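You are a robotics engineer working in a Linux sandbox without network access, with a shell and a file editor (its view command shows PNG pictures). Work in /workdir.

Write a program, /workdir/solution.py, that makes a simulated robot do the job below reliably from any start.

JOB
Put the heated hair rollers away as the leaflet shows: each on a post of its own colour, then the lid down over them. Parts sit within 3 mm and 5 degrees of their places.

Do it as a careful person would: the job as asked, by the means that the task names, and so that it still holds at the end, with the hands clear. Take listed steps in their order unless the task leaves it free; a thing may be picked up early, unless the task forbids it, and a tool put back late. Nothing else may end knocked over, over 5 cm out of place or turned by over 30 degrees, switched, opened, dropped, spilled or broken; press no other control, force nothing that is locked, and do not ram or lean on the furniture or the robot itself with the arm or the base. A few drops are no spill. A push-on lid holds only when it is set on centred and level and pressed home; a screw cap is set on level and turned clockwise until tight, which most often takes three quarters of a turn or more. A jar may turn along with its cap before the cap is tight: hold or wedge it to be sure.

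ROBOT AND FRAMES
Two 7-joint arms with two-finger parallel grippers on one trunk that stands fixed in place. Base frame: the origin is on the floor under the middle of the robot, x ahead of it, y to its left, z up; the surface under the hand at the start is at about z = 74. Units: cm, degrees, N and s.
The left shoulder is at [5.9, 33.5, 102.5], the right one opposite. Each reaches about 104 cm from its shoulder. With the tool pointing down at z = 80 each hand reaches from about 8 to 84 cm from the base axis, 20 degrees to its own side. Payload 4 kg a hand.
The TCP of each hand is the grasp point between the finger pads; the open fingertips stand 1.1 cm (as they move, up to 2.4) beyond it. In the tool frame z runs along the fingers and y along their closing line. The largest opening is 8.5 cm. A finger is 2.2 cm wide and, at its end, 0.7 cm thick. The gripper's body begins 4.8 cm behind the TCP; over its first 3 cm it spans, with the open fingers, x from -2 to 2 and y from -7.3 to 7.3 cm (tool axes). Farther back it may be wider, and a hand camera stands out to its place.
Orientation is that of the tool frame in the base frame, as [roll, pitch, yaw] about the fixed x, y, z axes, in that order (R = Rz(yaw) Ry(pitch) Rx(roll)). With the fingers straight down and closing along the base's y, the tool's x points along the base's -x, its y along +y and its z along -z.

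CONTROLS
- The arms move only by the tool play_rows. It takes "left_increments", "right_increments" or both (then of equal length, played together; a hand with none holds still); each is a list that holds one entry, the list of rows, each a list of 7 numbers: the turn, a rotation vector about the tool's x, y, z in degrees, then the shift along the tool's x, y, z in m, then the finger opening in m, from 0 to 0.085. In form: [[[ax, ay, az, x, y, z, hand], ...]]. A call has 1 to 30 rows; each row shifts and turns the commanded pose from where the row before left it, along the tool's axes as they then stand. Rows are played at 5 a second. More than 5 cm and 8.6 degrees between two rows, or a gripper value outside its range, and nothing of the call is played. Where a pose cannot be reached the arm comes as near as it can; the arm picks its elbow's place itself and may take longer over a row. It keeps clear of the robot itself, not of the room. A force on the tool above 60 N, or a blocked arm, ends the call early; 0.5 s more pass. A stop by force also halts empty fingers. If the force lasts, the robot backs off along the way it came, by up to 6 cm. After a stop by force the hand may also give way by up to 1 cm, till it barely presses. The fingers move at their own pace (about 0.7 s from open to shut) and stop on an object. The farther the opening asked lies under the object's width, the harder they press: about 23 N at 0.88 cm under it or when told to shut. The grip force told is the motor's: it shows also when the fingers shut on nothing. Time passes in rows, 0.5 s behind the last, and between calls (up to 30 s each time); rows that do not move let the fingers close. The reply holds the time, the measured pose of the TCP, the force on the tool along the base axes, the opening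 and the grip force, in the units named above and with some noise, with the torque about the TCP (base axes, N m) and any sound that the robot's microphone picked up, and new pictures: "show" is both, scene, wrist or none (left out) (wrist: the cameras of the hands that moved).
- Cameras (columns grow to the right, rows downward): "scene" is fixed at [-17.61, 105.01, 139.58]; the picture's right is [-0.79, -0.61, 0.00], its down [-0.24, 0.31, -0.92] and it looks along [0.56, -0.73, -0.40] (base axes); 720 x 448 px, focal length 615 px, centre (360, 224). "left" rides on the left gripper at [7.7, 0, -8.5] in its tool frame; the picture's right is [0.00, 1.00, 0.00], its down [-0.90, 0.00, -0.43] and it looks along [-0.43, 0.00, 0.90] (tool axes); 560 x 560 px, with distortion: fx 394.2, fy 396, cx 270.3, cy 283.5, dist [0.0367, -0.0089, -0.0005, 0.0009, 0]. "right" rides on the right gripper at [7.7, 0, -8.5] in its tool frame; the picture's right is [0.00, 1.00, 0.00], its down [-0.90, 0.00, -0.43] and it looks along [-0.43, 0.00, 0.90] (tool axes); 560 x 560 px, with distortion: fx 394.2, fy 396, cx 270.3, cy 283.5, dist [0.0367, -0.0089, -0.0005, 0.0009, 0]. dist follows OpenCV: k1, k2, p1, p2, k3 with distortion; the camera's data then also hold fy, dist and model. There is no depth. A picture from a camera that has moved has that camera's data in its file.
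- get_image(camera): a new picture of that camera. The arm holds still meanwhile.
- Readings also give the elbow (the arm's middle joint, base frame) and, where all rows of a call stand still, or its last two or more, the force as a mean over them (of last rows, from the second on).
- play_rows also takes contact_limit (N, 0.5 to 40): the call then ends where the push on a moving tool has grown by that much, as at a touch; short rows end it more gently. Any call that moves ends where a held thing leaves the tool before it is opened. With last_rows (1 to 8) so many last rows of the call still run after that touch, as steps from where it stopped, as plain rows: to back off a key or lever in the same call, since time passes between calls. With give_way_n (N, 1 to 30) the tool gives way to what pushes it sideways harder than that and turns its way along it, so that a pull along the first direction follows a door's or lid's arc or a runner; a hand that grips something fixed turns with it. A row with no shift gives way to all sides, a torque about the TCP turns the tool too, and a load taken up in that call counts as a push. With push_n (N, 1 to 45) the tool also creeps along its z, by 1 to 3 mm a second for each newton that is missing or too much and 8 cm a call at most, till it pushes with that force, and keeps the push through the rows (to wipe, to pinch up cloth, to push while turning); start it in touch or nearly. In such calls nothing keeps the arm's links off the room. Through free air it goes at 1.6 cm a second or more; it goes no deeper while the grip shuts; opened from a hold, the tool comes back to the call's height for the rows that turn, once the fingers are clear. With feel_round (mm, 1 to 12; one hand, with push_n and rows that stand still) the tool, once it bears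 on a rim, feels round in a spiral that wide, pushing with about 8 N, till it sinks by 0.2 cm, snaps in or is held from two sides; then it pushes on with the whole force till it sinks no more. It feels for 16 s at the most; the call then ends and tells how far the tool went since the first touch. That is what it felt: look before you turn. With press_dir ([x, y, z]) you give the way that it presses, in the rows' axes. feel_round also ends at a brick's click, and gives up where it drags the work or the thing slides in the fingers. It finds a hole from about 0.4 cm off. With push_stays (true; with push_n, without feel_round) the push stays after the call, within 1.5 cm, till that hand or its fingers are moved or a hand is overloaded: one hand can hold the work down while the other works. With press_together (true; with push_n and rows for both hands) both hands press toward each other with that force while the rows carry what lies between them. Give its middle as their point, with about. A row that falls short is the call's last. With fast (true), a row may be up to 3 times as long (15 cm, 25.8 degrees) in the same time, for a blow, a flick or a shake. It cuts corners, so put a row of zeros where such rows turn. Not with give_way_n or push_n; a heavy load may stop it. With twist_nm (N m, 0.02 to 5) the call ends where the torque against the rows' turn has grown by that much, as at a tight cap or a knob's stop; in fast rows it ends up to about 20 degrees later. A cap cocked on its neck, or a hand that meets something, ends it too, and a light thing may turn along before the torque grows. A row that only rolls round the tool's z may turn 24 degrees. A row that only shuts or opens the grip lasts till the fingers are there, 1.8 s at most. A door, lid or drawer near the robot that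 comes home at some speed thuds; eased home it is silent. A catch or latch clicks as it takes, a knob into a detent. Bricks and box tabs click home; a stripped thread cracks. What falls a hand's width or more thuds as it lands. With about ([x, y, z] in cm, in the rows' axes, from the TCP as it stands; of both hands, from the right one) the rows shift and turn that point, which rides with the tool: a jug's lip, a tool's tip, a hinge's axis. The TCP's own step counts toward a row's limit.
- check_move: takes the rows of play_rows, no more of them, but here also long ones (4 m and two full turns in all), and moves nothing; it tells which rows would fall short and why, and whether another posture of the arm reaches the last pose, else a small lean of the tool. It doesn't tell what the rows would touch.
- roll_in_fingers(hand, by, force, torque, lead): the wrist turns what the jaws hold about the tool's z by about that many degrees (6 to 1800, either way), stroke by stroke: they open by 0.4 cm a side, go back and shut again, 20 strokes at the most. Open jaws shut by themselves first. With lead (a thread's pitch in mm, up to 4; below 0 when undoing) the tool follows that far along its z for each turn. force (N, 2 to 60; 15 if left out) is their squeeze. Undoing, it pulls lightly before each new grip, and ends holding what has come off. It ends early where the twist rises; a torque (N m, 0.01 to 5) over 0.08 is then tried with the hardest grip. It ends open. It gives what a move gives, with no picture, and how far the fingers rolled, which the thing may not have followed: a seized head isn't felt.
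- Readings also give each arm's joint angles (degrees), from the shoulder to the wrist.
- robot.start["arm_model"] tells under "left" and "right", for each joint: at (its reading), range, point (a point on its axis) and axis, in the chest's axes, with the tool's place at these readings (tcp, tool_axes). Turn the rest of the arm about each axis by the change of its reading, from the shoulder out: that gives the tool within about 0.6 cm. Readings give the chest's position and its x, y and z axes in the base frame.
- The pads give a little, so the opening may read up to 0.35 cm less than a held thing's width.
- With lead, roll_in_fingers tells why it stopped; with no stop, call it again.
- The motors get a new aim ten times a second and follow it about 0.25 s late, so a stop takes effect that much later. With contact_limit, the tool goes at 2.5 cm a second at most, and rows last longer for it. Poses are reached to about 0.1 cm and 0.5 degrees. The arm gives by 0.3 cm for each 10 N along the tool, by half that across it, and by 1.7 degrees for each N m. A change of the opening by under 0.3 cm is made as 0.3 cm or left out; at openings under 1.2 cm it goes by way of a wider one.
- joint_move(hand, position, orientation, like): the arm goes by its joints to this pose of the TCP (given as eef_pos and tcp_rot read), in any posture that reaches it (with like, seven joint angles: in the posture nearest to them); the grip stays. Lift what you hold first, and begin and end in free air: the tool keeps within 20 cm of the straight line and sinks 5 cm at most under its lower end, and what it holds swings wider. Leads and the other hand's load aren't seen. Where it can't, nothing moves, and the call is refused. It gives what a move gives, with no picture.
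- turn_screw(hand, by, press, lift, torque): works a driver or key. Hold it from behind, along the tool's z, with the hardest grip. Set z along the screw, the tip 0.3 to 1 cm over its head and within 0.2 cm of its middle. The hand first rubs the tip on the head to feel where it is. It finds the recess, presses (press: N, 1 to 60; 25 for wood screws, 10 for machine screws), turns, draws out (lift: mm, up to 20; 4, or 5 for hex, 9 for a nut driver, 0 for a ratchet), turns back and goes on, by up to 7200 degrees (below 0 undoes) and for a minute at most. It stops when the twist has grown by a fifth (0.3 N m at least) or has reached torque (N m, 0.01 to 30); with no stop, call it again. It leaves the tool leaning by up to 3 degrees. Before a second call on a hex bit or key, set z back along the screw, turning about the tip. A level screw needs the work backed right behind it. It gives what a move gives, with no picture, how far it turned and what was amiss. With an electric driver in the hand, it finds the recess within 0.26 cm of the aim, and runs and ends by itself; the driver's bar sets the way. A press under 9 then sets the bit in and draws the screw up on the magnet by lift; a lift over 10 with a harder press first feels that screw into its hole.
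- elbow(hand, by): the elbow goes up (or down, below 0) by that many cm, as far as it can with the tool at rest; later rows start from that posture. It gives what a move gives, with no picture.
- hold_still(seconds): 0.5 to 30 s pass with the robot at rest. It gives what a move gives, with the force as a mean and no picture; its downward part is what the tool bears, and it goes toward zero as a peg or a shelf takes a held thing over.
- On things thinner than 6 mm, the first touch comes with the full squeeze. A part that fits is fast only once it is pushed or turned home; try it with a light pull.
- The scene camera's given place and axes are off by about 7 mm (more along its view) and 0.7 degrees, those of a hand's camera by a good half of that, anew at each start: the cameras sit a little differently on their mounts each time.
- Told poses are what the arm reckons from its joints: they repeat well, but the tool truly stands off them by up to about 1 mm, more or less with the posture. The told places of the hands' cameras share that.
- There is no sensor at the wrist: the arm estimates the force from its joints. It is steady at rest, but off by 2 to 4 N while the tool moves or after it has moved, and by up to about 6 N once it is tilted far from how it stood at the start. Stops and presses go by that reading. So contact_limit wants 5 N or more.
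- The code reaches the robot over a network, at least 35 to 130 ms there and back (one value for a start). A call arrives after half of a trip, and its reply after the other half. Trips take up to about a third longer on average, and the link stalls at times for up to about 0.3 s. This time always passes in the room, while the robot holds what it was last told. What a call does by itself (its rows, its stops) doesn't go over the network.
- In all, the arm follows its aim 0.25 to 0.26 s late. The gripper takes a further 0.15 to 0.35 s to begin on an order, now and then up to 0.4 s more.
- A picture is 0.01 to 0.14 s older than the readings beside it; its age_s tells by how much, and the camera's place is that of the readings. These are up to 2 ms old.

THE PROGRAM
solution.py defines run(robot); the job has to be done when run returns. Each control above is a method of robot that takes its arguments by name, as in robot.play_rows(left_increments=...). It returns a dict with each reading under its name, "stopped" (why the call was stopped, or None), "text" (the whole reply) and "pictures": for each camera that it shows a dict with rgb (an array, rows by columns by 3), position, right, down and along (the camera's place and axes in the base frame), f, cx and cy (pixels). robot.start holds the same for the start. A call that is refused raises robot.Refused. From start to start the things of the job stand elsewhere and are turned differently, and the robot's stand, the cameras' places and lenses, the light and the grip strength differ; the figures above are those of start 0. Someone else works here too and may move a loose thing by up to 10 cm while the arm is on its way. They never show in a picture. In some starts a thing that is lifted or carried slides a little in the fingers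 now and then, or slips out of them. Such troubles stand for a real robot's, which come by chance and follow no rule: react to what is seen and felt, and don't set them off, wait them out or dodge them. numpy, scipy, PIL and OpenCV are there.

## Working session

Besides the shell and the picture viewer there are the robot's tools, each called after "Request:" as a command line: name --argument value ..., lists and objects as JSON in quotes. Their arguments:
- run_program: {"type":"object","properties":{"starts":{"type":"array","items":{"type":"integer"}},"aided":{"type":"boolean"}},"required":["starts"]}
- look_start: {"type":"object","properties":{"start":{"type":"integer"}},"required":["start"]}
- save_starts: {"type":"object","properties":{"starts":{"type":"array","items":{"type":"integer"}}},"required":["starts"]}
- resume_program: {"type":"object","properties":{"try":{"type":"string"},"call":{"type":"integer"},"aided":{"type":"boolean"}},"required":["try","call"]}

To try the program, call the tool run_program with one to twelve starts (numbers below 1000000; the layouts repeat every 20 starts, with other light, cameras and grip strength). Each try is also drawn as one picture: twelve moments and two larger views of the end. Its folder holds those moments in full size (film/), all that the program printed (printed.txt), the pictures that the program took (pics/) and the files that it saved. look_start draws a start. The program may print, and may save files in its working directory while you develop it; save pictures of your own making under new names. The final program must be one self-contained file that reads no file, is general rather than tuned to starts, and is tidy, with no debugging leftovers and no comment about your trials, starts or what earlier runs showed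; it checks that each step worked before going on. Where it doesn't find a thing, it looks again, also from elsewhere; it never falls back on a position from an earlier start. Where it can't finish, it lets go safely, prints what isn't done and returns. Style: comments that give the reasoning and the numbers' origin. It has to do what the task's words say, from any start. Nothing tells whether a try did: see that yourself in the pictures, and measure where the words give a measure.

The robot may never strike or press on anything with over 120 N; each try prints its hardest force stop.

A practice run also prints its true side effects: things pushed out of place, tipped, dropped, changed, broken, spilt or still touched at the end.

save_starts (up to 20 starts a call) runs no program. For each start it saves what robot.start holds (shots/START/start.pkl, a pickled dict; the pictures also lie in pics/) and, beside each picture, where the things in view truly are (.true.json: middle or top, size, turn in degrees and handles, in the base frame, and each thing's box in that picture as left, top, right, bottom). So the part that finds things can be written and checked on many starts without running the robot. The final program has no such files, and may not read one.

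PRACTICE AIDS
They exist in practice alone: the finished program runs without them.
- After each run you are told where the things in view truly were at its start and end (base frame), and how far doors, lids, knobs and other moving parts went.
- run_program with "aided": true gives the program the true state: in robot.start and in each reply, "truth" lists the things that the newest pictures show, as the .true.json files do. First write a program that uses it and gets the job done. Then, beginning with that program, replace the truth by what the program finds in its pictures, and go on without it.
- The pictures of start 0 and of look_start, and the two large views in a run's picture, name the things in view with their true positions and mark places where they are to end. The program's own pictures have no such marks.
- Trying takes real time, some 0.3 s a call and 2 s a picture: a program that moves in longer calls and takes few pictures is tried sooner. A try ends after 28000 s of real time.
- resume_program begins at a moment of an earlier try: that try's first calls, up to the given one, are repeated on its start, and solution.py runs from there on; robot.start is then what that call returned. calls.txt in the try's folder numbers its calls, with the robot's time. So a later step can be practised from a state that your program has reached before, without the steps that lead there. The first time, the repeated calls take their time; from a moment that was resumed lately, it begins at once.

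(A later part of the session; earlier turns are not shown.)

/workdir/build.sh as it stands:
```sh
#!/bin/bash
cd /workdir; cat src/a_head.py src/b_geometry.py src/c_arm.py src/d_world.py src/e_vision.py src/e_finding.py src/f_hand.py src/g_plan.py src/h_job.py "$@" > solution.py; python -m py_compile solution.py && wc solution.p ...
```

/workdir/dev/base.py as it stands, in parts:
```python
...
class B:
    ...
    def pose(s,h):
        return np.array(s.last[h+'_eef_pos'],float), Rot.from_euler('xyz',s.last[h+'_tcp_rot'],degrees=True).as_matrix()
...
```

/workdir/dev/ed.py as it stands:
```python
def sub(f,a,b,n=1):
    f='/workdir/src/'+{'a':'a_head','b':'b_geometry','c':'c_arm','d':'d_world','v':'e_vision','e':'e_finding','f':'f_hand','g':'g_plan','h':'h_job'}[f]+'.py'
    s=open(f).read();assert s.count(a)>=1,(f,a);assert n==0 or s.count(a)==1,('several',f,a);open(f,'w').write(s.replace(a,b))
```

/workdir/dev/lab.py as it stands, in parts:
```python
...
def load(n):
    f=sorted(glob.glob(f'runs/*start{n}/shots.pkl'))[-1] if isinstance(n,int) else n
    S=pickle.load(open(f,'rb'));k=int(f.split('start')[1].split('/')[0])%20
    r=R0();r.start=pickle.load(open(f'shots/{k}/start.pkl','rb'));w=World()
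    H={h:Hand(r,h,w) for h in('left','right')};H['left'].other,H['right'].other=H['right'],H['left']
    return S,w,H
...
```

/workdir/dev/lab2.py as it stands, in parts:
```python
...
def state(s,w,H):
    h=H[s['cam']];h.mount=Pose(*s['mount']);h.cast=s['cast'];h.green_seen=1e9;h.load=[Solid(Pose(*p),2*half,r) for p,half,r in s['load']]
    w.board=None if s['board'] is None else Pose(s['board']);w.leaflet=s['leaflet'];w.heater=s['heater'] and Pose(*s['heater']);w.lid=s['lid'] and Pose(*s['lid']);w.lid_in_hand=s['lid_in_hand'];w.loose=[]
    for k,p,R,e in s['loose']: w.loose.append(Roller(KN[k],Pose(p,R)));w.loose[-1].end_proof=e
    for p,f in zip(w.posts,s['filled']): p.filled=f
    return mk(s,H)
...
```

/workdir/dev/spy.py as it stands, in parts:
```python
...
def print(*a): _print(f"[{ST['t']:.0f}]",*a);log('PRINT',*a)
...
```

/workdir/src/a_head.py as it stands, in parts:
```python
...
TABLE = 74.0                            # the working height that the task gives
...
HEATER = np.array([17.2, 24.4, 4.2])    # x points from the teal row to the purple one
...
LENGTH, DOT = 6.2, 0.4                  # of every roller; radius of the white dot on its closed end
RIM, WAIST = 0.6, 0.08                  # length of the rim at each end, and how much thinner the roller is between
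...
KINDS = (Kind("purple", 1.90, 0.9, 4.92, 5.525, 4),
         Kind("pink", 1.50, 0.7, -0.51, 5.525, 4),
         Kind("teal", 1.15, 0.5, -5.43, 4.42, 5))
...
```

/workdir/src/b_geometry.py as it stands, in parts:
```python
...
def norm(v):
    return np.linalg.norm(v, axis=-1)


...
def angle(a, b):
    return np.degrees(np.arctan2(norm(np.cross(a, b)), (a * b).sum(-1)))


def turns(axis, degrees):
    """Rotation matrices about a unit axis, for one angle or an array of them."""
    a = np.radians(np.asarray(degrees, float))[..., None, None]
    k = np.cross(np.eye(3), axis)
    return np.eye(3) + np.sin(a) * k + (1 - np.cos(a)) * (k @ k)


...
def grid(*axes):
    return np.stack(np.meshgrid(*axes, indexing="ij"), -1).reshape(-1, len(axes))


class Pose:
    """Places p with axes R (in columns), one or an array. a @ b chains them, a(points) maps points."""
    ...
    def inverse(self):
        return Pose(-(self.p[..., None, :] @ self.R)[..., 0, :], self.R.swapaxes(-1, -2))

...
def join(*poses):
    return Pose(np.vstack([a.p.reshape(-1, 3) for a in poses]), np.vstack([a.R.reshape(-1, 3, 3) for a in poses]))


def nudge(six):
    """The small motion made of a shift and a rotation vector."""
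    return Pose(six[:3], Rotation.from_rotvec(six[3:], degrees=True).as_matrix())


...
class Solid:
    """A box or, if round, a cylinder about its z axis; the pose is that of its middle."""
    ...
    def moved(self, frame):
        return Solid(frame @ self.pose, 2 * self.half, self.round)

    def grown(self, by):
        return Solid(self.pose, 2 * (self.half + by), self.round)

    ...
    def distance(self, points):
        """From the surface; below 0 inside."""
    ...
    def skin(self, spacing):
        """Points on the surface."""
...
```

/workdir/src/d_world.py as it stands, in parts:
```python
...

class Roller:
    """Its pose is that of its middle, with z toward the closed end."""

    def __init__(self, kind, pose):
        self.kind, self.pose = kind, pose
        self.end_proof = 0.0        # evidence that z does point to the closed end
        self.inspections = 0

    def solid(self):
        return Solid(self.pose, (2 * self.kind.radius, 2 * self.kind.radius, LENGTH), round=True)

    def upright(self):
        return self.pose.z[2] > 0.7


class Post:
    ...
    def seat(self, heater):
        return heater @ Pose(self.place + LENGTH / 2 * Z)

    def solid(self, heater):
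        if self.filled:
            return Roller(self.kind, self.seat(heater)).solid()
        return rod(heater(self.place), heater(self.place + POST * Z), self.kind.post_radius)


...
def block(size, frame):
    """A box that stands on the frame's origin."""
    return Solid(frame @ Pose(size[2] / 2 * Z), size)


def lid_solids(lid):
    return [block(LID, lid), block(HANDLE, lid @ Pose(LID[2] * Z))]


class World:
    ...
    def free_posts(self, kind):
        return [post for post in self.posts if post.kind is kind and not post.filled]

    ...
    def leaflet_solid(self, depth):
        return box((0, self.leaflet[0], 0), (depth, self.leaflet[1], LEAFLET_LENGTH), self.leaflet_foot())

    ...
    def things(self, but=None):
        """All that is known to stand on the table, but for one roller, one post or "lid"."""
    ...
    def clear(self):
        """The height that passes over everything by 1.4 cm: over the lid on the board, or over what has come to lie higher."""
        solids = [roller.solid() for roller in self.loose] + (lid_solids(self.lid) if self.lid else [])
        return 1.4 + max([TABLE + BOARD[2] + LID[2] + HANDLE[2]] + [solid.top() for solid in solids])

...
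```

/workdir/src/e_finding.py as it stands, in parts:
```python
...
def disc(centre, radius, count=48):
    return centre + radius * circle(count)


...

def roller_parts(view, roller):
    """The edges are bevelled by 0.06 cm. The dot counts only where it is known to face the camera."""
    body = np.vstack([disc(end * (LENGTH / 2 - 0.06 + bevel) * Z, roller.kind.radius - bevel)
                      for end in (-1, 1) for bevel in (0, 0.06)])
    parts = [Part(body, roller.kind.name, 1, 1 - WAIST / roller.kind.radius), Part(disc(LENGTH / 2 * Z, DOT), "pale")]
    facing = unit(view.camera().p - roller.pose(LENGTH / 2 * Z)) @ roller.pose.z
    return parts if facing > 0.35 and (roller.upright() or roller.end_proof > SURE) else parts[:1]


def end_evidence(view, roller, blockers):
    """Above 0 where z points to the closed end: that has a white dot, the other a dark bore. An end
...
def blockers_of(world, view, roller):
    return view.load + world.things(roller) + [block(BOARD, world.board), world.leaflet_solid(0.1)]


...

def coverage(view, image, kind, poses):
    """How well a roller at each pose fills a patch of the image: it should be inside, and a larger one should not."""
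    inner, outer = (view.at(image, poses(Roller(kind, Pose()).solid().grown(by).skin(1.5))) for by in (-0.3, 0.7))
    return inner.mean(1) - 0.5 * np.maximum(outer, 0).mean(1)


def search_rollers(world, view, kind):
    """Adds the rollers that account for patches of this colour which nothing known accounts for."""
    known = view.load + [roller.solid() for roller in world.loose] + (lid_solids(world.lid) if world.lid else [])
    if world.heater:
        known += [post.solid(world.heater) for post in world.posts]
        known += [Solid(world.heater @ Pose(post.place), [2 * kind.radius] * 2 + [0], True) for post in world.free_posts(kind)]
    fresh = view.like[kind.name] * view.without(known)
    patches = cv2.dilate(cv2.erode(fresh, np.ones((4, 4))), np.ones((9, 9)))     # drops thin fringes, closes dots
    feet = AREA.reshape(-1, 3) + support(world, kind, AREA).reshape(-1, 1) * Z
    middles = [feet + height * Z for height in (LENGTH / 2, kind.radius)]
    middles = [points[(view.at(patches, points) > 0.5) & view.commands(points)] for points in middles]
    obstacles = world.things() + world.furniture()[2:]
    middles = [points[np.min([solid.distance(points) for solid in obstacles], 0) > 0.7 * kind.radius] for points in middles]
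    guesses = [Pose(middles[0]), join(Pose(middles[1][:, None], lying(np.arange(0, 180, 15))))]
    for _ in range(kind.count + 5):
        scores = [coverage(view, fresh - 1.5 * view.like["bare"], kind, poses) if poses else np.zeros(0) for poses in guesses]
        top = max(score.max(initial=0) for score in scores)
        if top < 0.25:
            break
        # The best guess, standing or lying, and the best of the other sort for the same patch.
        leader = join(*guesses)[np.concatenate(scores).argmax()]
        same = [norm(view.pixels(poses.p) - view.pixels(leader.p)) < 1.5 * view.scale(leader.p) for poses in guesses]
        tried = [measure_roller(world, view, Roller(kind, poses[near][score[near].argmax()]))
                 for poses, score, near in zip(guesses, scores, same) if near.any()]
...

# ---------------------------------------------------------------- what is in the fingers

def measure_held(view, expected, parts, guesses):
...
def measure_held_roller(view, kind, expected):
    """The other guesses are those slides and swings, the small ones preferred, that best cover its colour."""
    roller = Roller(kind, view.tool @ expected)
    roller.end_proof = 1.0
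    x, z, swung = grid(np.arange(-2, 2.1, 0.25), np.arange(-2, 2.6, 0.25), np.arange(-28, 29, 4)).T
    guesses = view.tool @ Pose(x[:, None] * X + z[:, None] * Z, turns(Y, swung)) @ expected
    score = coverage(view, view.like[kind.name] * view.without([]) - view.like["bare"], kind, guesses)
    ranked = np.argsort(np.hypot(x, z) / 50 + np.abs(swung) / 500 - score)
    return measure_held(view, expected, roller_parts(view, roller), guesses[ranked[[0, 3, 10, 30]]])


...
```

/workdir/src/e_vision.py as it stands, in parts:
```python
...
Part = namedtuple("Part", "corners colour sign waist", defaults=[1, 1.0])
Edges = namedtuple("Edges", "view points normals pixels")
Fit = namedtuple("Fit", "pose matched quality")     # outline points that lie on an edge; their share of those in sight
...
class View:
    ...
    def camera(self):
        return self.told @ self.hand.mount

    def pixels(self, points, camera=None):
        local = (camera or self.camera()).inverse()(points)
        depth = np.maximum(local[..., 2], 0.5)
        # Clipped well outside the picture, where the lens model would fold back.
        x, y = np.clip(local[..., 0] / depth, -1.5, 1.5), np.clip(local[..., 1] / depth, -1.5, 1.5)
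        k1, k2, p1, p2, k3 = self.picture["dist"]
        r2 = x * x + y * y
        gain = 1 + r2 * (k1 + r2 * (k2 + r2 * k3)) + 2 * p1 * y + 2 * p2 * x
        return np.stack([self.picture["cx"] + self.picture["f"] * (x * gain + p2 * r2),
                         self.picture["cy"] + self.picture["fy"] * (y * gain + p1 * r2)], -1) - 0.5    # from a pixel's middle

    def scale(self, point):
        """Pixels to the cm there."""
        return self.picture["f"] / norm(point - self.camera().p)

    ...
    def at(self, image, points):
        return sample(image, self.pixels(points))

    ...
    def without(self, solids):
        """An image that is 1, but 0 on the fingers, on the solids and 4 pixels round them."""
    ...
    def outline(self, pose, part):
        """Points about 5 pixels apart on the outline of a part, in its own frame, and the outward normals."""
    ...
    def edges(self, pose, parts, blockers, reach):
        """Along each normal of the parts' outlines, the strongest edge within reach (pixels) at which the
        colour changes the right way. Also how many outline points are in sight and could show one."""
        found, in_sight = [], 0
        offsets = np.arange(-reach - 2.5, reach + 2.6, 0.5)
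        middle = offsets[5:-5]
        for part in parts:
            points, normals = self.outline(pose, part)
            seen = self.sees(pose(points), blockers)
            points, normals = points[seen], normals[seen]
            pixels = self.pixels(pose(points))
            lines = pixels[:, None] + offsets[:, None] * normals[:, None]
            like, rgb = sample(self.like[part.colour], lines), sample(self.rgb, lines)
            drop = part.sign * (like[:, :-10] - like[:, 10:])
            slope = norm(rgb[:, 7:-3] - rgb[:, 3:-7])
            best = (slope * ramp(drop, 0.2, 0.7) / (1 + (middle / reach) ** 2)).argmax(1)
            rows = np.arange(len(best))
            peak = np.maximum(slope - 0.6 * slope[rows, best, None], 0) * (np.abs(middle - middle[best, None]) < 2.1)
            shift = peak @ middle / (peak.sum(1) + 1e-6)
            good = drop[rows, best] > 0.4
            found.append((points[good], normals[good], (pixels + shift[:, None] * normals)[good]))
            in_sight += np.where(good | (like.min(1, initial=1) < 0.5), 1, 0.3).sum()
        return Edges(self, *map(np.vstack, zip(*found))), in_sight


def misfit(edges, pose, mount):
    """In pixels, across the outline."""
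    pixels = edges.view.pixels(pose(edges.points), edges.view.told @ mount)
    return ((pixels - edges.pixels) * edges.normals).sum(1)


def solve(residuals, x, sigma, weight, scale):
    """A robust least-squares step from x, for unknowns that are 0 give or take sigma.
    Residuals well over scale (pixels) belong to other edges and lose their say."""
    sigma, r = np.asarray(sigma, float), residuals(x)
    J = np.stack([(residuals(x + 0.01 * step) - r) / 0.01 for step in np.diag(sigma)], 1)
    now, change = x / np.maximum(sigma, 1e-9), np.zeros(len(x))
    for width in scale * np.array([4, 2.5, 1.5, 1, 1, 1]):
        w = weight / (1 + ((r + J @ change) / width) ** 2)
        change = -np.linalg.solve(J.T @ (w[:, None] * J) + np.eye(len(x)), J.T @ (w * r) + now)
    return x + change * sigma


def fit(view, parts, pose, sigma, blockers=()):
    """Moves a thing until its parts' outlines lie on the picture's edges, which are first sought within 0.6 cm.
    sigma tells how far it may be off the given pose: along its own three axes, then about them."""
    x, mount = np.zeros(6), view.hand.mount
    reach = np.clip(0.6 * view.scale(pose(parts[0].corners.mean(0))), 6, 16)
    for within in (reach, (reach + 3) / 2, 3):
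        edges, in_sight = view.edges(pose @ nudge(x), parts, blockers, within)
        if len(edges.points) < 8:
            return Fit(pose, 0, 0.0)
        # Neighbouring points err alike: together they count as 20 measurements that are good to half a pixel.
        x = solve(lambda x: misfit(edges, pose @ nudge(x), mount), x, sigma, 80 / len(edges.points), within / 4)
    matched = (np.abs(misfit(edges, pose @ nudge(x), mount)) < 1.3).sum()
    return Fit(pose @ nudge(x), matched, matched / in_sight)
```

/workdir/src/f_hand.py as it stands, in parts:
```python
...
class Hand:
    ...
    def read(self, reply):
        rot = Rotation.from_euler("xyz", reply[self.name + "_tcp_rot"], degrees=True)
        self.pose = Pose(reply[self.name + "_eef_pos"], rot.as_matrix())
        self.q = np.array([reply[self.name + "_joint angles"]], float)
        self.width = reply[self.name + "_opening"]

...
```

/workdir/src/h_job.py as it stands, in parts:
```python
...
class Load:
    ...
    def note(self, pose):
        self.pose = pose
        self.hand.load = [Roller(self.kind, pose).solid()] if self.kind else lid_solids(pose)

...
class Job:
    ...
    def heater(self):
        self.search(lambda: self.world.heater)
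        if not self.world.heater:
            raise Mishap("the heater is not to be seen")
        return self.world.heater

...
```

View /workdir/view/a.jpg

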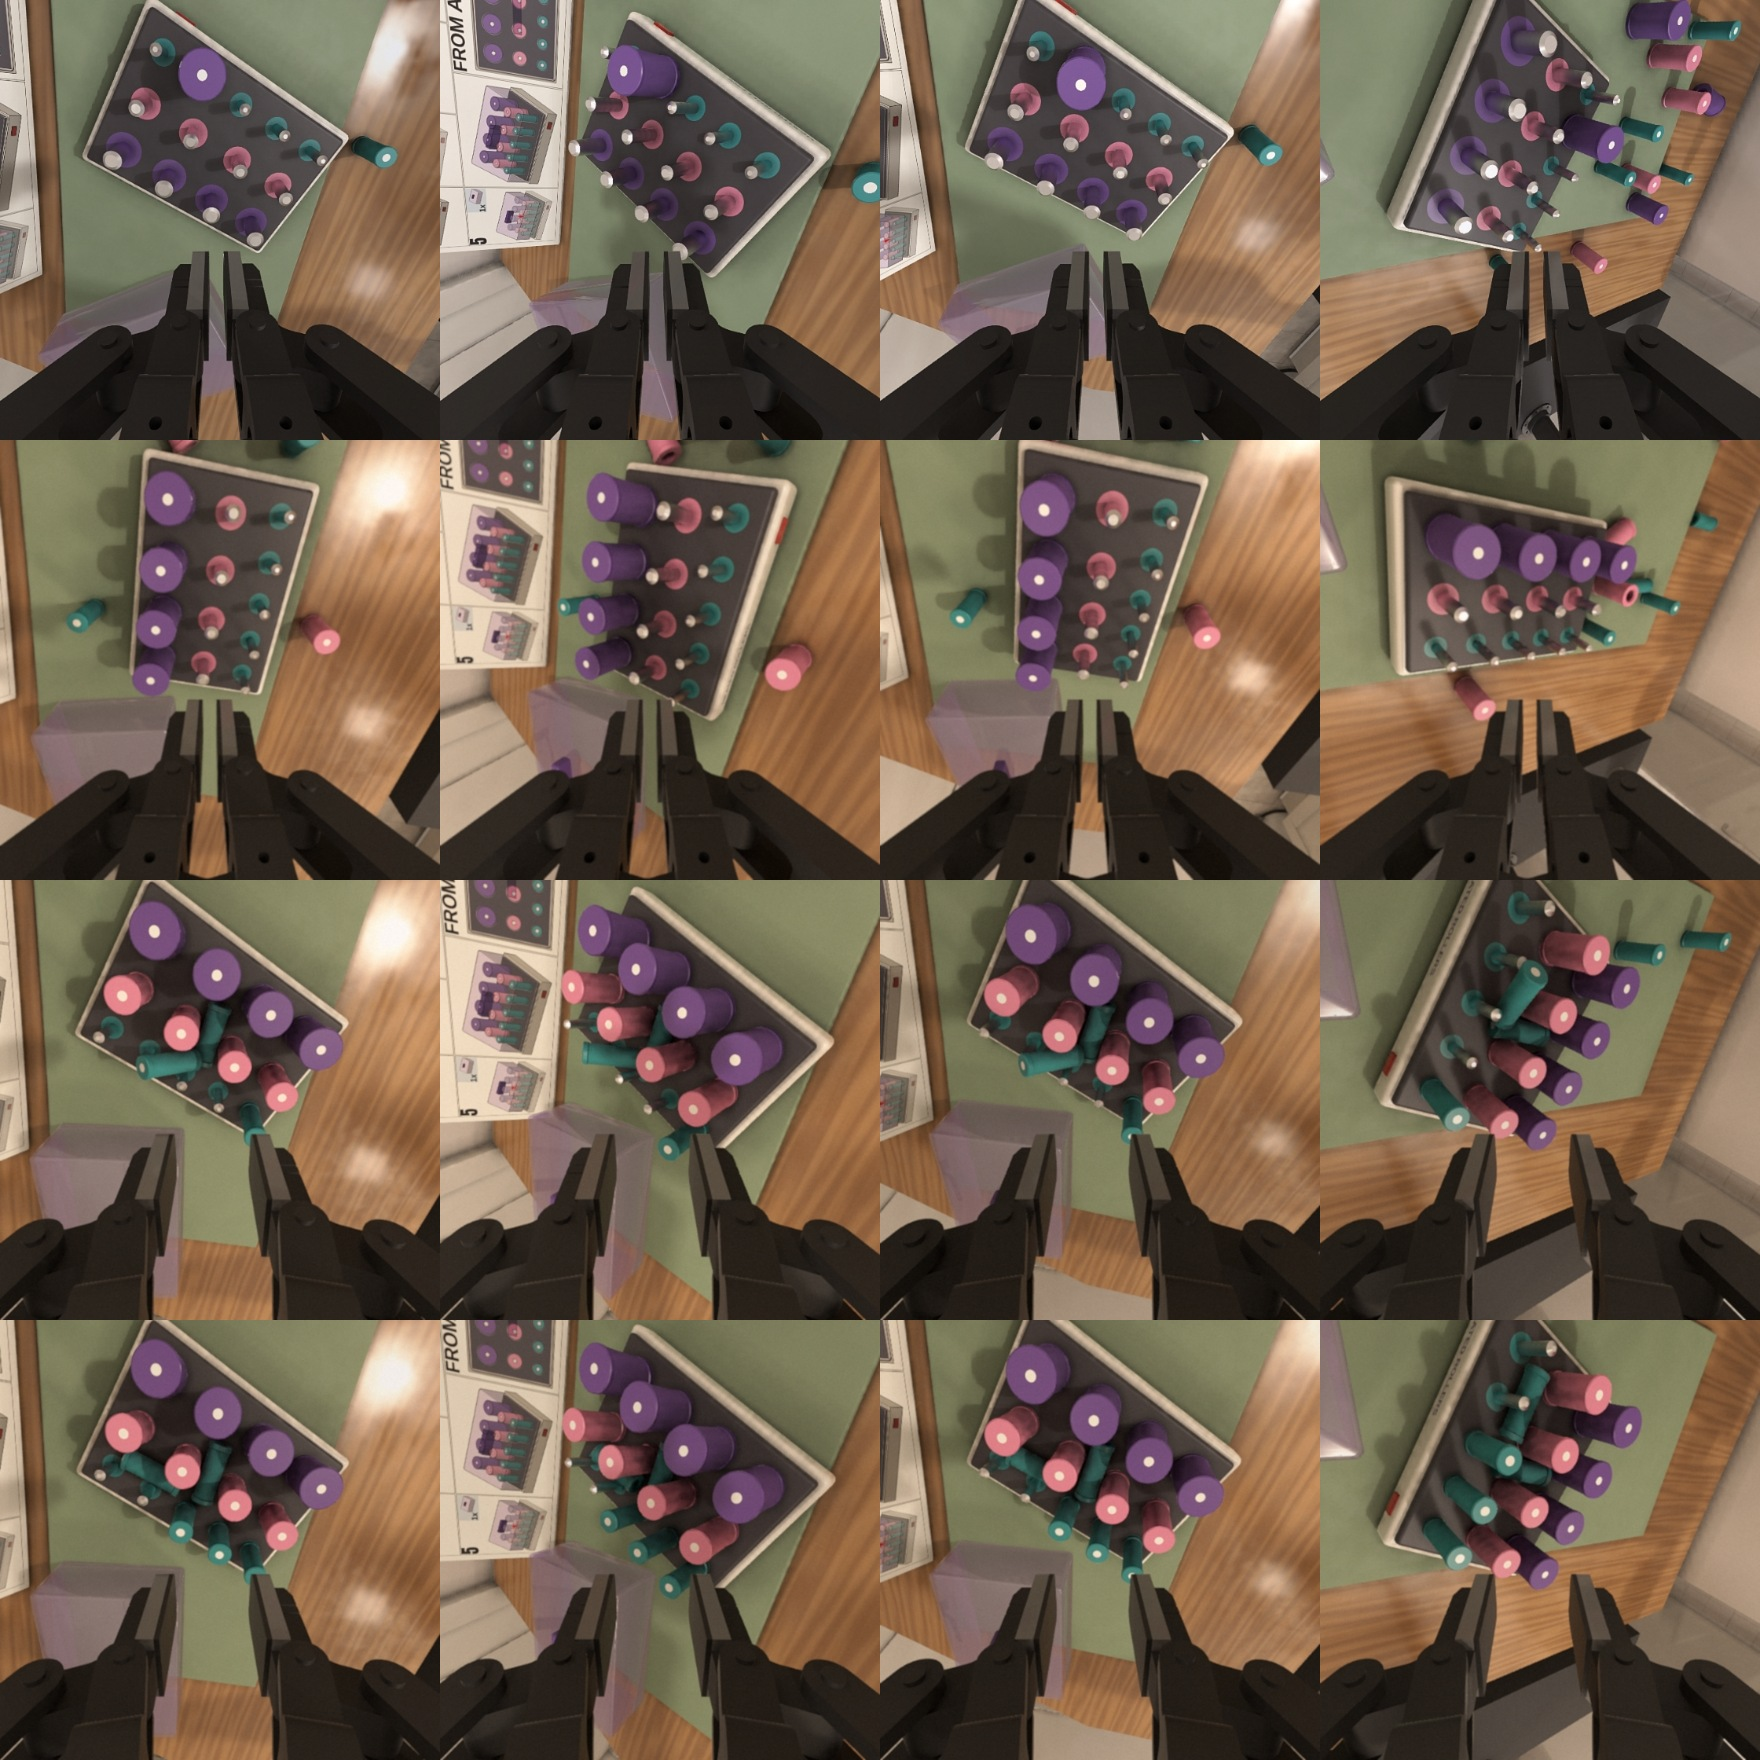

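```bash
cd /workdir && cp -r src src_v1 && cat > /tmp/e.py <<'E'
exec(open('/workdir/dev/ed.py').read())
import re
s=open('src/e_vision.py').read();i=s.index('def misfit(');j=s.index('def solve(');k=s.index('def fit(')
s=s[:i]+'''def misfit(sights, pose):
    """In pixels, across the outline."""
    return np.concatenate([((edges.view.pixels(pose(edges.points)) - edges.pixels) * edges.normals).sum(1) for edges in sights])


'''+s[j:k]+'''def fit(views, parts, pose, sigma, blockers=()):
    """Moves a thing until its parts' outlines lie on the pictures' edges, which are first sought within 0.6 cm.
    sigma tells how far it may be off the given pose: along its own three axes, then about them."""
    x = np.zeros(6)
    reach = np.clip(0.6 * views[0].scale(pose(parts[0].corners.mean(0))), 6, 16)
    for within in (reach, (reach + 3) / 2, 3):
        sights = [view.edges(pose @ nudge(x), parts, blockers, within) for view in views]
        count = sum(len(edges.points) for edges in sights)
        if count < 8:
            return Fit(pose, 0, 0.0)
        # Neighbouring points err alike: together they count as 20 measurements that are good to half a pixel.
        x = solve(lambda x: misfit(sights, pose @ nudge(x)), x, sigma, 80 / count, within / 4)
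    # Between pictures the arm's own error of 0.1 cm adds another pixel.
    matched = (np.abs(misfit(sights, pose @ nudge(x))) < (1.3 if len(views) == 1 else 2.3)).sum()
    return Fit(pose @ nudge(x), matched, matched / sum(edges.in_sight for edges in sights))
'''
open('src/e_vision.py','w').write(s)
sub('v','Edges = namedtuple("Edges", "view points normals pixels")','Edges = namedtuple("Edges", "view points normals pixels in_sight")')
sub('v','return Edges(self, *map(np.vstack, zip(*found))), in_sight','return Edges(self, *map(np.vstack, zip(*found)), in_sight)')
sub('v','''    def pixels(self, points, camera=None):
        local = (camera or self.camera()).inverse()(points)''','''    def pixels(self, points):
        local = self.camera().inverse()(points)''')
s=open('src/e_finding.py').read();s=re.sub(r'(?<![_a-z])fit\(view, ','fit([view], ',s);open('src/e_finding.py','w').write(s)
sub('e','''def coverage(view, image, kind, poses):
    """How well a roller at each pose fills a patch of the image: it should be inside, and a larger one should not."""
    inner, outer = (view.at(image, poses(Roller(kind, Pose()).solid().grown(by).skin(1.5))) for by in (-0.3, 0.7))
''','''def coverage(view, image, body, poses):
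    """How well a body at each pose fills a patch of the image: it should be inside, and a larger one should not."""
    inner, outer = (view.at(image, poses(body.grown(by).skin(1.5))) for by in (-0.3, 0.7))
''')
sub('e','view.like["bare"], kind, poses) if poses','view.like["bare"], body_of(kind), poses) if poses')
sub('e','view.like["bare"], kind, guesses)','view.like["bare"], body_of(kind), guesses)')
sub('d','''class Roller:
''','''def body_of(kind):
    return Solid(Pose(), (2 * kind.radius, 2 * kind.radius, LENGTH), round=True)


class Roller:
''')
sub('d','return Solid(self.pose, (2 * self.kind.radius, 2 * self.kind.radius, LENGTH), round=True)','return body_of(self.kind).moved(self.pose)')
sub('d','return Roller(self.kind, self.seat(heater)).solid()','return body_of(self.kind).moved(self.seat(heater))')
sub('h','[Roller(self.kind, pose).solid()]','[body_of(self.kind).moved(pose)]')
sub('d','''    def solid(self, heater):
        if self.filled:''','''    def ring(self, heater):
        """The mark of its colour on the deck."""
        return Solid(heater @ Pose(self.place), (2 * self.kind.radius, 2 * self.kind.radius, 0), round=True)

    def solid(self, heater):
        if self.filled:''')
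sub('e','''        known += [post.solid(world.heater) for post in world.posts]
        known += [Solid(world.heater @ Pose(post.place), [2 * kind.radius] * 2 + [0], True) for post in world.free_posts(kind)]
''','''        known += [post.solid(world.heater) for post in world.posts] + [post.ring(world.heater) for post in world.free_posts(kind)]
''')
sub('e','''def roller_parts(view, roller):
    """The edges are bevelled by 0.06 cm. The dot counts only where it is known to face the camera."""
    body = np.vstack([disc(end * (LENGTH / 2 - 0.06 + bevel) * Z, roller.kind.radius - bevel)
                      for end in (-1, 1) for bevel in (0, 0.06)])
    parts = [Part(body, roller.kind.name, 1, 1 - WAIST / roller.kind.radius), Part(disc(LENGTH / 2 * Z, DOT), "pale")]
''','''def roller_outline(kind):
    """The edges are bevelled by 0.06 cm."""
    rims = [disc(end * (LENGTH / 2 - 0.06 + bevel) * Z, kind.radius - bevel) for end in (-1, 1) for bevel in (0, 0.06)]
    return Part(np.vstack(rims), kind.name, 1, 1 - WAIST / kind.radius)


def roller_parts(view, roller):
    """The dot counts only where it is known to face the camera."""
    parts = [roller_outline(roller.kind), Part(disc(LENGTH / 2 * Z, DOT), "pale")]
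''')
sub('e','''# ---------------------------------------------------------------- what is in the fingers
''','''# ---------------------------------------------------------------- what has fallen and lies askew

def search_askew(world, views, point, kind, body, parts, axes):
    """A thing that leans on another or lies on top of it is found with several pictures: first the place near the point
    where most of them show the colour, then the pose, with one of the given axes, at which its body covers that best."""
    same = [roller.solid() for roller in world.loose if roller.kind is kind] + [world.leaflet_solid(0.1)]
    same += [post.solid(world.heater) if post.filled else post.ring(world.heater) for post in world.posts if post.kind is kind]
    same += lid_solids(world.lid) if world.lid else []
    upright = world.things()[:len(world.loose)] + [post.solid(world.heater) for post in world.posts]
    # What known things account for, or may hide, speaks neither for a place nor against it.
    images = [view.like[kind.name] * view.without(same) - (1 - view.like[kind.name]) * view.without(upright) for view in views]
    span = np.arange(-20, 20.1, 0.6)
    places = grid(point[0] + span, point[1] + span, TABLE + np.arange(0.9, 24, 0.6))
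    votes = sum(view.at(cv2.blur(image, (9, 9)), places) for view, image in zip(views, images))
    best = places[votes.argmax()]
    near = np.nonzero((norm(places - best) < 3.5) & (votes > 0.5 * votes.max()))[0]
    near = near[np.linspace(0, len(near) - 1, min(len(near), 150)).astype(int)]
    guesses = join(Pose(places[near, None], axes) @ body.pose.inverse())
    score = sum(coverage(view, image, body, guesses) for view, image in zip(views, images))
    blockers = upright + [block(HEATER, world.heater)]
    fits = []
    for _ in range(6):
        guess = guesses[score.argmax()]
        found = fit(views, parts, guess, [0.7, 0.7, 0.7, 15, 15, 15], blockers)
        fits.append(fit(views, parts, found.pose, [0.7, 0.7, 0.7, 15, 15, 15], blockers))
        score[(norm(guesses.p - guess.p) < 1.0) & (np.abs(guesses.R - guess.R).max((1, 2)) < 0.4)] = -np.inf
    return fits, votes.max()


# ---------------------------------------------------------------- what is in the fingers
''')
E
python /tmp/e.py; cat > dev/n1.py <<'E'
exec(open('dev/lab2.py').read())
def case(f):
    S,w,H=load(f);V=[state(s,w,H) for s in S[:5]];state(S[-1],w,H);T={}
    for s in S[:5]:
        for t in s['truth']: T[t['name'],tuple(np.round(t['centre']))]=t
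    return V,w,H,list(T.values())
def directions():
    return np.vstack([turns(Z,np.arange(n)*360/n)@turns(Y,t) for t,n in ((0,1),(18,6),(36,12),(54,16),(72,20),(90,20))])
if __name__=='__main__':
  for f in sys.argv[1:]:
    V,w,H,T=case(f'cases/{f}.pkl')
    w.loose=[o for o in w.loose if norm(o.pose.p-w.heater.p)>19]
    for kind in KINDS:
      for rep in range(3):
        t0=time.time();fits,vm=search_askew(w,V,w.heater.p,kind,body_of(kind),[roller_outline(kind)],directions())
        b=max(fits,key=lambda f:f.matched*f.quality);t=min((t for t in T if kind.name in t['name']),key=lambda t:norm(b.pose.p-t['centre']))
        print(f,kind.name,f'votes {vm:.1f} {time.time()-t0:.1f}s',b.pose.p,'err',b.pose.p-t['centre'],f"tilt {angle(b.pose.z,Z):.0f}/{t['tilt']}",[(int(f.matched),round(float(f.quality),2)) for f in fits])
        if b.quality<.5 or b.matched<40: break
        w.loose.append(Roller(kind,b.pose))
E
export OMP_NUM_THREADS=1; python dev/n1.py start74/011_15 start76/011_74 start78/011_70 start78/011_90 start77/011_57
```

```text
start74/011_15 purple votes 5.0 0.9s [64.38 13.33 82.3 ] err [-0.02  0.03  0.  ] tilt 1/0 [(220, 0.97), (223, 0.99), (219, 0.97), (220, 0.96), (220, 0.97), (221, 0.97)]
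start74/011_15 purple votes 0.1 0.2s [67.97 12.45 81.5 ] err [ 3.57 -0.85 -0.8 ] tilt 54/0 [(0, 0.0), (0, 0.0), (0, 0.0), (0, 0.0), (0, 0.0), (0, 0.0)]
start74/011_15 pink votes 1.3 0.3s [61.37 26.25 81.5 ] err [ 3.97 30.55  3.4 ] tilt 18/0 [(0, 0.0), (0, 0.0), (0, 0.0), (0, 0.0), (0, 0.0), (0, 0.0)]
start74/011_15 teal votes 3.0 0.6s [44.18 17.94 77.06] err [-0.12  0.04 -0.04] tilt 0/0 [(80, 1.0), (79, 1.0), (42, 0.62), (80, 1.0), (30, 0.4), (39, 0.57)]
start74/011_15 teal votes 2.0 0.4s [58.57  2.06 78.04] err [-0.03 -0.04 -0.06] tilt 1/0 [(34, 1.0), (34, 1.0), (23, 1.0), (25, 0.96), (25, 0.96), (33, 1.0)]
start76/011_74 purple votes 0.3 0.3s [61.2   8.15 82.37] err [-2.3   0.95  0.07] tilt 94/0 [(0, 0.0), (0, 0.0), (0, 0.0), (26, 0.17), (0, 0.0), (0, 0.0)]
start76/011_74 pink votes 5.0 0.7s [44.59 12.68 77.08] err [-0.11 -0.12 -0.02] tilt 0/0 [(137, 0.99), (137, 0.99), (129, 0.98), (136, 0.99), (137, 0.99), (136, 0.98)]
start76/011_74 pink votes 3.0 0.6s [65.13 -5.67 76.54] err [ 0.03 -0.17  0.04] tilt 90/90 [(65, 0.98), (65, 0.98), (18, 0.49), (24, 0.62), (36, 0.67), (51, 0.77)]
start76/011_74 pink votes 1.3 0.6s [59.14 -6.94 78.2 ] err [ 0.14 -0.14  0.1 ] tilt 2/180 [(43, 0.97), (23, 0.84), (44, 0.97), (21, 0.83), (45, 0.97), (45, 0.97)]
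start76/011_74 teal votes 4.0 0.5s [52.95 -5.49 78.01] err [ 0.05 -0.19 -0.09] tilt 0/0 [(84, 0.99), (84, 0.99), (84, 0.99), (84, 0.99), (40, 0.53), (84, 0.99)]
start76/011_74 teal votes 4.0 0.6s [72.35 14.95 78.03] err [-0.05 -0.05 -0.07] tilt 1/0 [(90, 0.98), (90, 0.98), (90, 0.98), (89, 0.98), (90, 0.98), (77, 0.94)]
start76/011_74 teal votes 1.0 0.3s [ 59.64 -11.16  80.56] err [0.64 3.14 4.46] tilt 48/90 [(14, 0.65), (10, 0.57), (10, 0.51), (11, 0.31), (12, 0.42), (11, 0.81)]Traceback (most recent call last):
  File "/workdir/dev/n1.py", line 15, in <module>
    t0=time.time();fits,vm=search_askew(w,V,w.heater.p,kind,body_of(kind),[roller_outline(kind)],directions())
                           ~~~~~~~~~~~~^^^^^^^^^^^^^^^^^^^^^^^^^^^^^^^^^^^^^^^^^^^^^^^^^^^^^^^^^^^^^^^^^^^^^^^
  File "e_finding", line 346, in search_askew
ValueError: attempt to get argmax of an empty sequence
```

```bash
cd /workdir && cat > /tmp/e.py <<'E'
exec(open('/workdir/dev/ed.py').read())
s=open('src/e_finding.py').read();i=s.index('def search_askew(');j=s.index('# ---------------------------------------------------------------- what is in the fingers')
s=s[:i]+'''def search_askew(world, views, point, kind, body, parts, axes):
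    """A thing that leans on another or lies on top of it takes several pictures to find: first the places near the
    point where most of them show its colour, then there the pose, with one of these axes, at which its body covers that."""
    rollers = [roller.solid() for roller in world.loose]
    tall = rollers + [post.solid(world.heater) for post in world.posts]
    alike = [solid for solid, roller in zip(rollers, world.loose) if roller.kind is kind] + [world.leaflet_solid(0.1)]
    alike += [post.solid(world.heater) if post.filled else post.ring(world.heater) for post in world.posts if post.kind is kind]
    alike += lid_solids(world.lid) if world.lid else []
    # What known things account for, or may hide, speaks neither for a place nor against it.
    images = [view.like[kind.name] * view.without(alike) - (1 - view.like[kind.name]) * view.without(tall) for view in views]
    span = np.arange(-20, 20.1, 0.6)
    places = grid(point[0] + span, point[1] + span, TABLE + np.arange(0.9, 24, 0.6))
    votes = sum(view.at(cv2.blur(image, (9, 9)), places) for view, image in zip(views, images))
    blockers = tall + [block(HEATER, world.heater)]
    for _ in range(3):
        if votes.max() < 1.2:
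            break
        around = norm(places - places[votes.argmax()]) < 3.5
        near = places[around & (votes > votes.max() / 2)]
        votes[around] = 0
        guesses = join(Pose(near[::len(near) // 150 + 1, None], axes) @ body.pose.inverse())
        score, fits = sum(coverage(view, image, body, guesses) for view, image in zip(views, images)), []
        for _ in range(6):
            guess = pose = guesses[score.argmax()]
            score[(norm(guesses.p - guess.p) < 1.0) & (np.abs(guesses.R - guess.R).max((1, 2)) < 0.4)] = -np.inf
            for _ in range(2):
                pose, matched, quality = fit(views, parts, pose, [0.7, 0.7, 0.7, 15, 15, 15], blockers)
            fits.append(Fit(pose, matched, quality))
        best = max(fits, key=lambda found: found.matched * found.quality)
        if best.quality > 0.6 and best.matched > 40 and min(solid.distance(best.pose(body.pose.p)) for solid in alike) > 0.5:
            return best.pose
    return None


'''+s[j:]
open('src/e_finding.py','w').write(s)
E
python /tmp/e.py; cat > dev/n1.py <<'E'
exec(open('dev/lab2.py').read())
def case(f):
    S,w,H=load(f);V=[state(s,w,H) for s in S[:5]];state(S[-1],w,H);T={}
    for s in S[:5]:
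        for t in s['truth']: T[t['name'],tuple(np.round(t['centre']))]=t
    return V,w,H,list(T.values())
def directions():
    return np.vstack([turns(Z,np.arange(n)*360/n)@turns(Y,t) for t,n in ((0,1),(18,6),(36,12),(54,16),(72,20),(90,20))])
if __name__=='__main__':
  for f in sys.argv[1:]:
    V,w,H,T=case(f)
    w.loose=[o for o in w.loose if (np.abs(w.heater.inverse()(o.pose.p))[:2]>HEATER[:2]/2+1).any()]
    for kind in KINDS:
      for rep in range(3):
        Q.clear();t0=time.time();p=search_askew(w,V,w.heater.p,kind,body_of(kind),[roller_outline(kind)],directions())
        info=[(int(f.matched),round(float(f.quality),2)) for f in Q[1::2]]
        if p is None:
            if info and max(i[1]*(i[0]>25) for i in info)>.45: print(f[6:],kind.name,'none',sorted(info)[-3:])
            break
        t=min((t for t in T if kind.name in t['name']),key=lambda t:norm(p.p-t['centre']))
        o=Roller(kind,p);ev=sum(end_evidence(v,o,blockers_of(w,v,o)) for v in V)
        print(f[6:],kind.name,f'{time.time()-t0:.1f}s',p.p,'err',p.p-t['centre'],f"tilt {angle(p.z,Z):.0f}/{t['tilt']} ev {ev:.1f}",info[-6:])
        w.loose.append(o)
E
export OMP_NUM_THREADS=1; python dev/n1.py cases/*/*.pkl
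```

```text
start72/011_121.pkl teal 0.3s [34.33  6.18 75.04] err [-0.57  0.08 -0.06] tilt 75/89 ev 1.9 [(17, 0.39), (21, 0.61), (36, 0.91), (41, 0.97), (32, 0.66), (21, 0.48)]
start74/011_15.pkl purple 1.0s [64.38 13.33 82.3 ] err [-0.02  0.03  0.  ] tilt 1/0 ev 5.0 [(220, 0.97), (223, 0.99), (219, 0.97), (220, 0.96), (220, 0.97), (218, 0.96)]
start76/011_74.pkl pink 0.6s [59.14 -6.94 78.2 ] err [ 0.14 -0.14  0.1 ] tilt 2/180 ev -1.7 [(43, 0.97), (23, 0.84), (45, 0.97), (44, 0.97), (21, 0.83), (45, 0.97)]
start77/011_57.pkl teal 0.6s [53.13  7.93 82.31] err [-0.07 -0.07  0.01] tilt 1/0 ev 5.0 [(124, 0.9), (125, 0.92), (124, 0.92), (124, 0.91), (125, 0.91), (127, 0.92)]
start78/011_62.pkl teal 0.5s [61.4  5.  80.3] err [-0.   0.1  0. ] tilt 77/90 ev 0.0 [(42, 0.75), (23, 0.72), (86, 0.81), (43, 0.56), (41, 0.6), (93, 0.86)]
start78/011_70.pkl teal 0.7s [61.22  4.99 80.25] err [ 0.02  0.09 -0.05] tilt 87/90 ev -0.8 [(63, 0.72), (30, 0.69), (53, 0.65), (57, 0.61), (21, 0.69), (90, 0.82)]
start78/011_70.pkl teal 0.6s [64.7   7.6  83.06] err [-0.    0.   -0.04] tilt 48/47 ev 2.6 [(134, 0.86), (134, 0.86), (134, 0.85), (139, 0.87), (60, 0.53), (134, 0.84)]
start78/011_90.pkl teal 0.8s [61.31  4.55 81.47] err [ 0.11 -0.35  1.17] tilt 30/90 ev 0.5 [(49, 0.65), (34, 0.63), (39, 0.65), (29, 0.42), (56, 0.71), (64, 0.67)]
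start78/011_90.pkl teal 0.6s [67.11  5.76 80.3 ] err [ 0.01 -0.04 -0.  ] tilt 90/90 ev 0.0 [(37, 0.42), (36, 0.8), (89, 0.89), (89, 0.88), (50, 0.69), (36, 0.3)]
```

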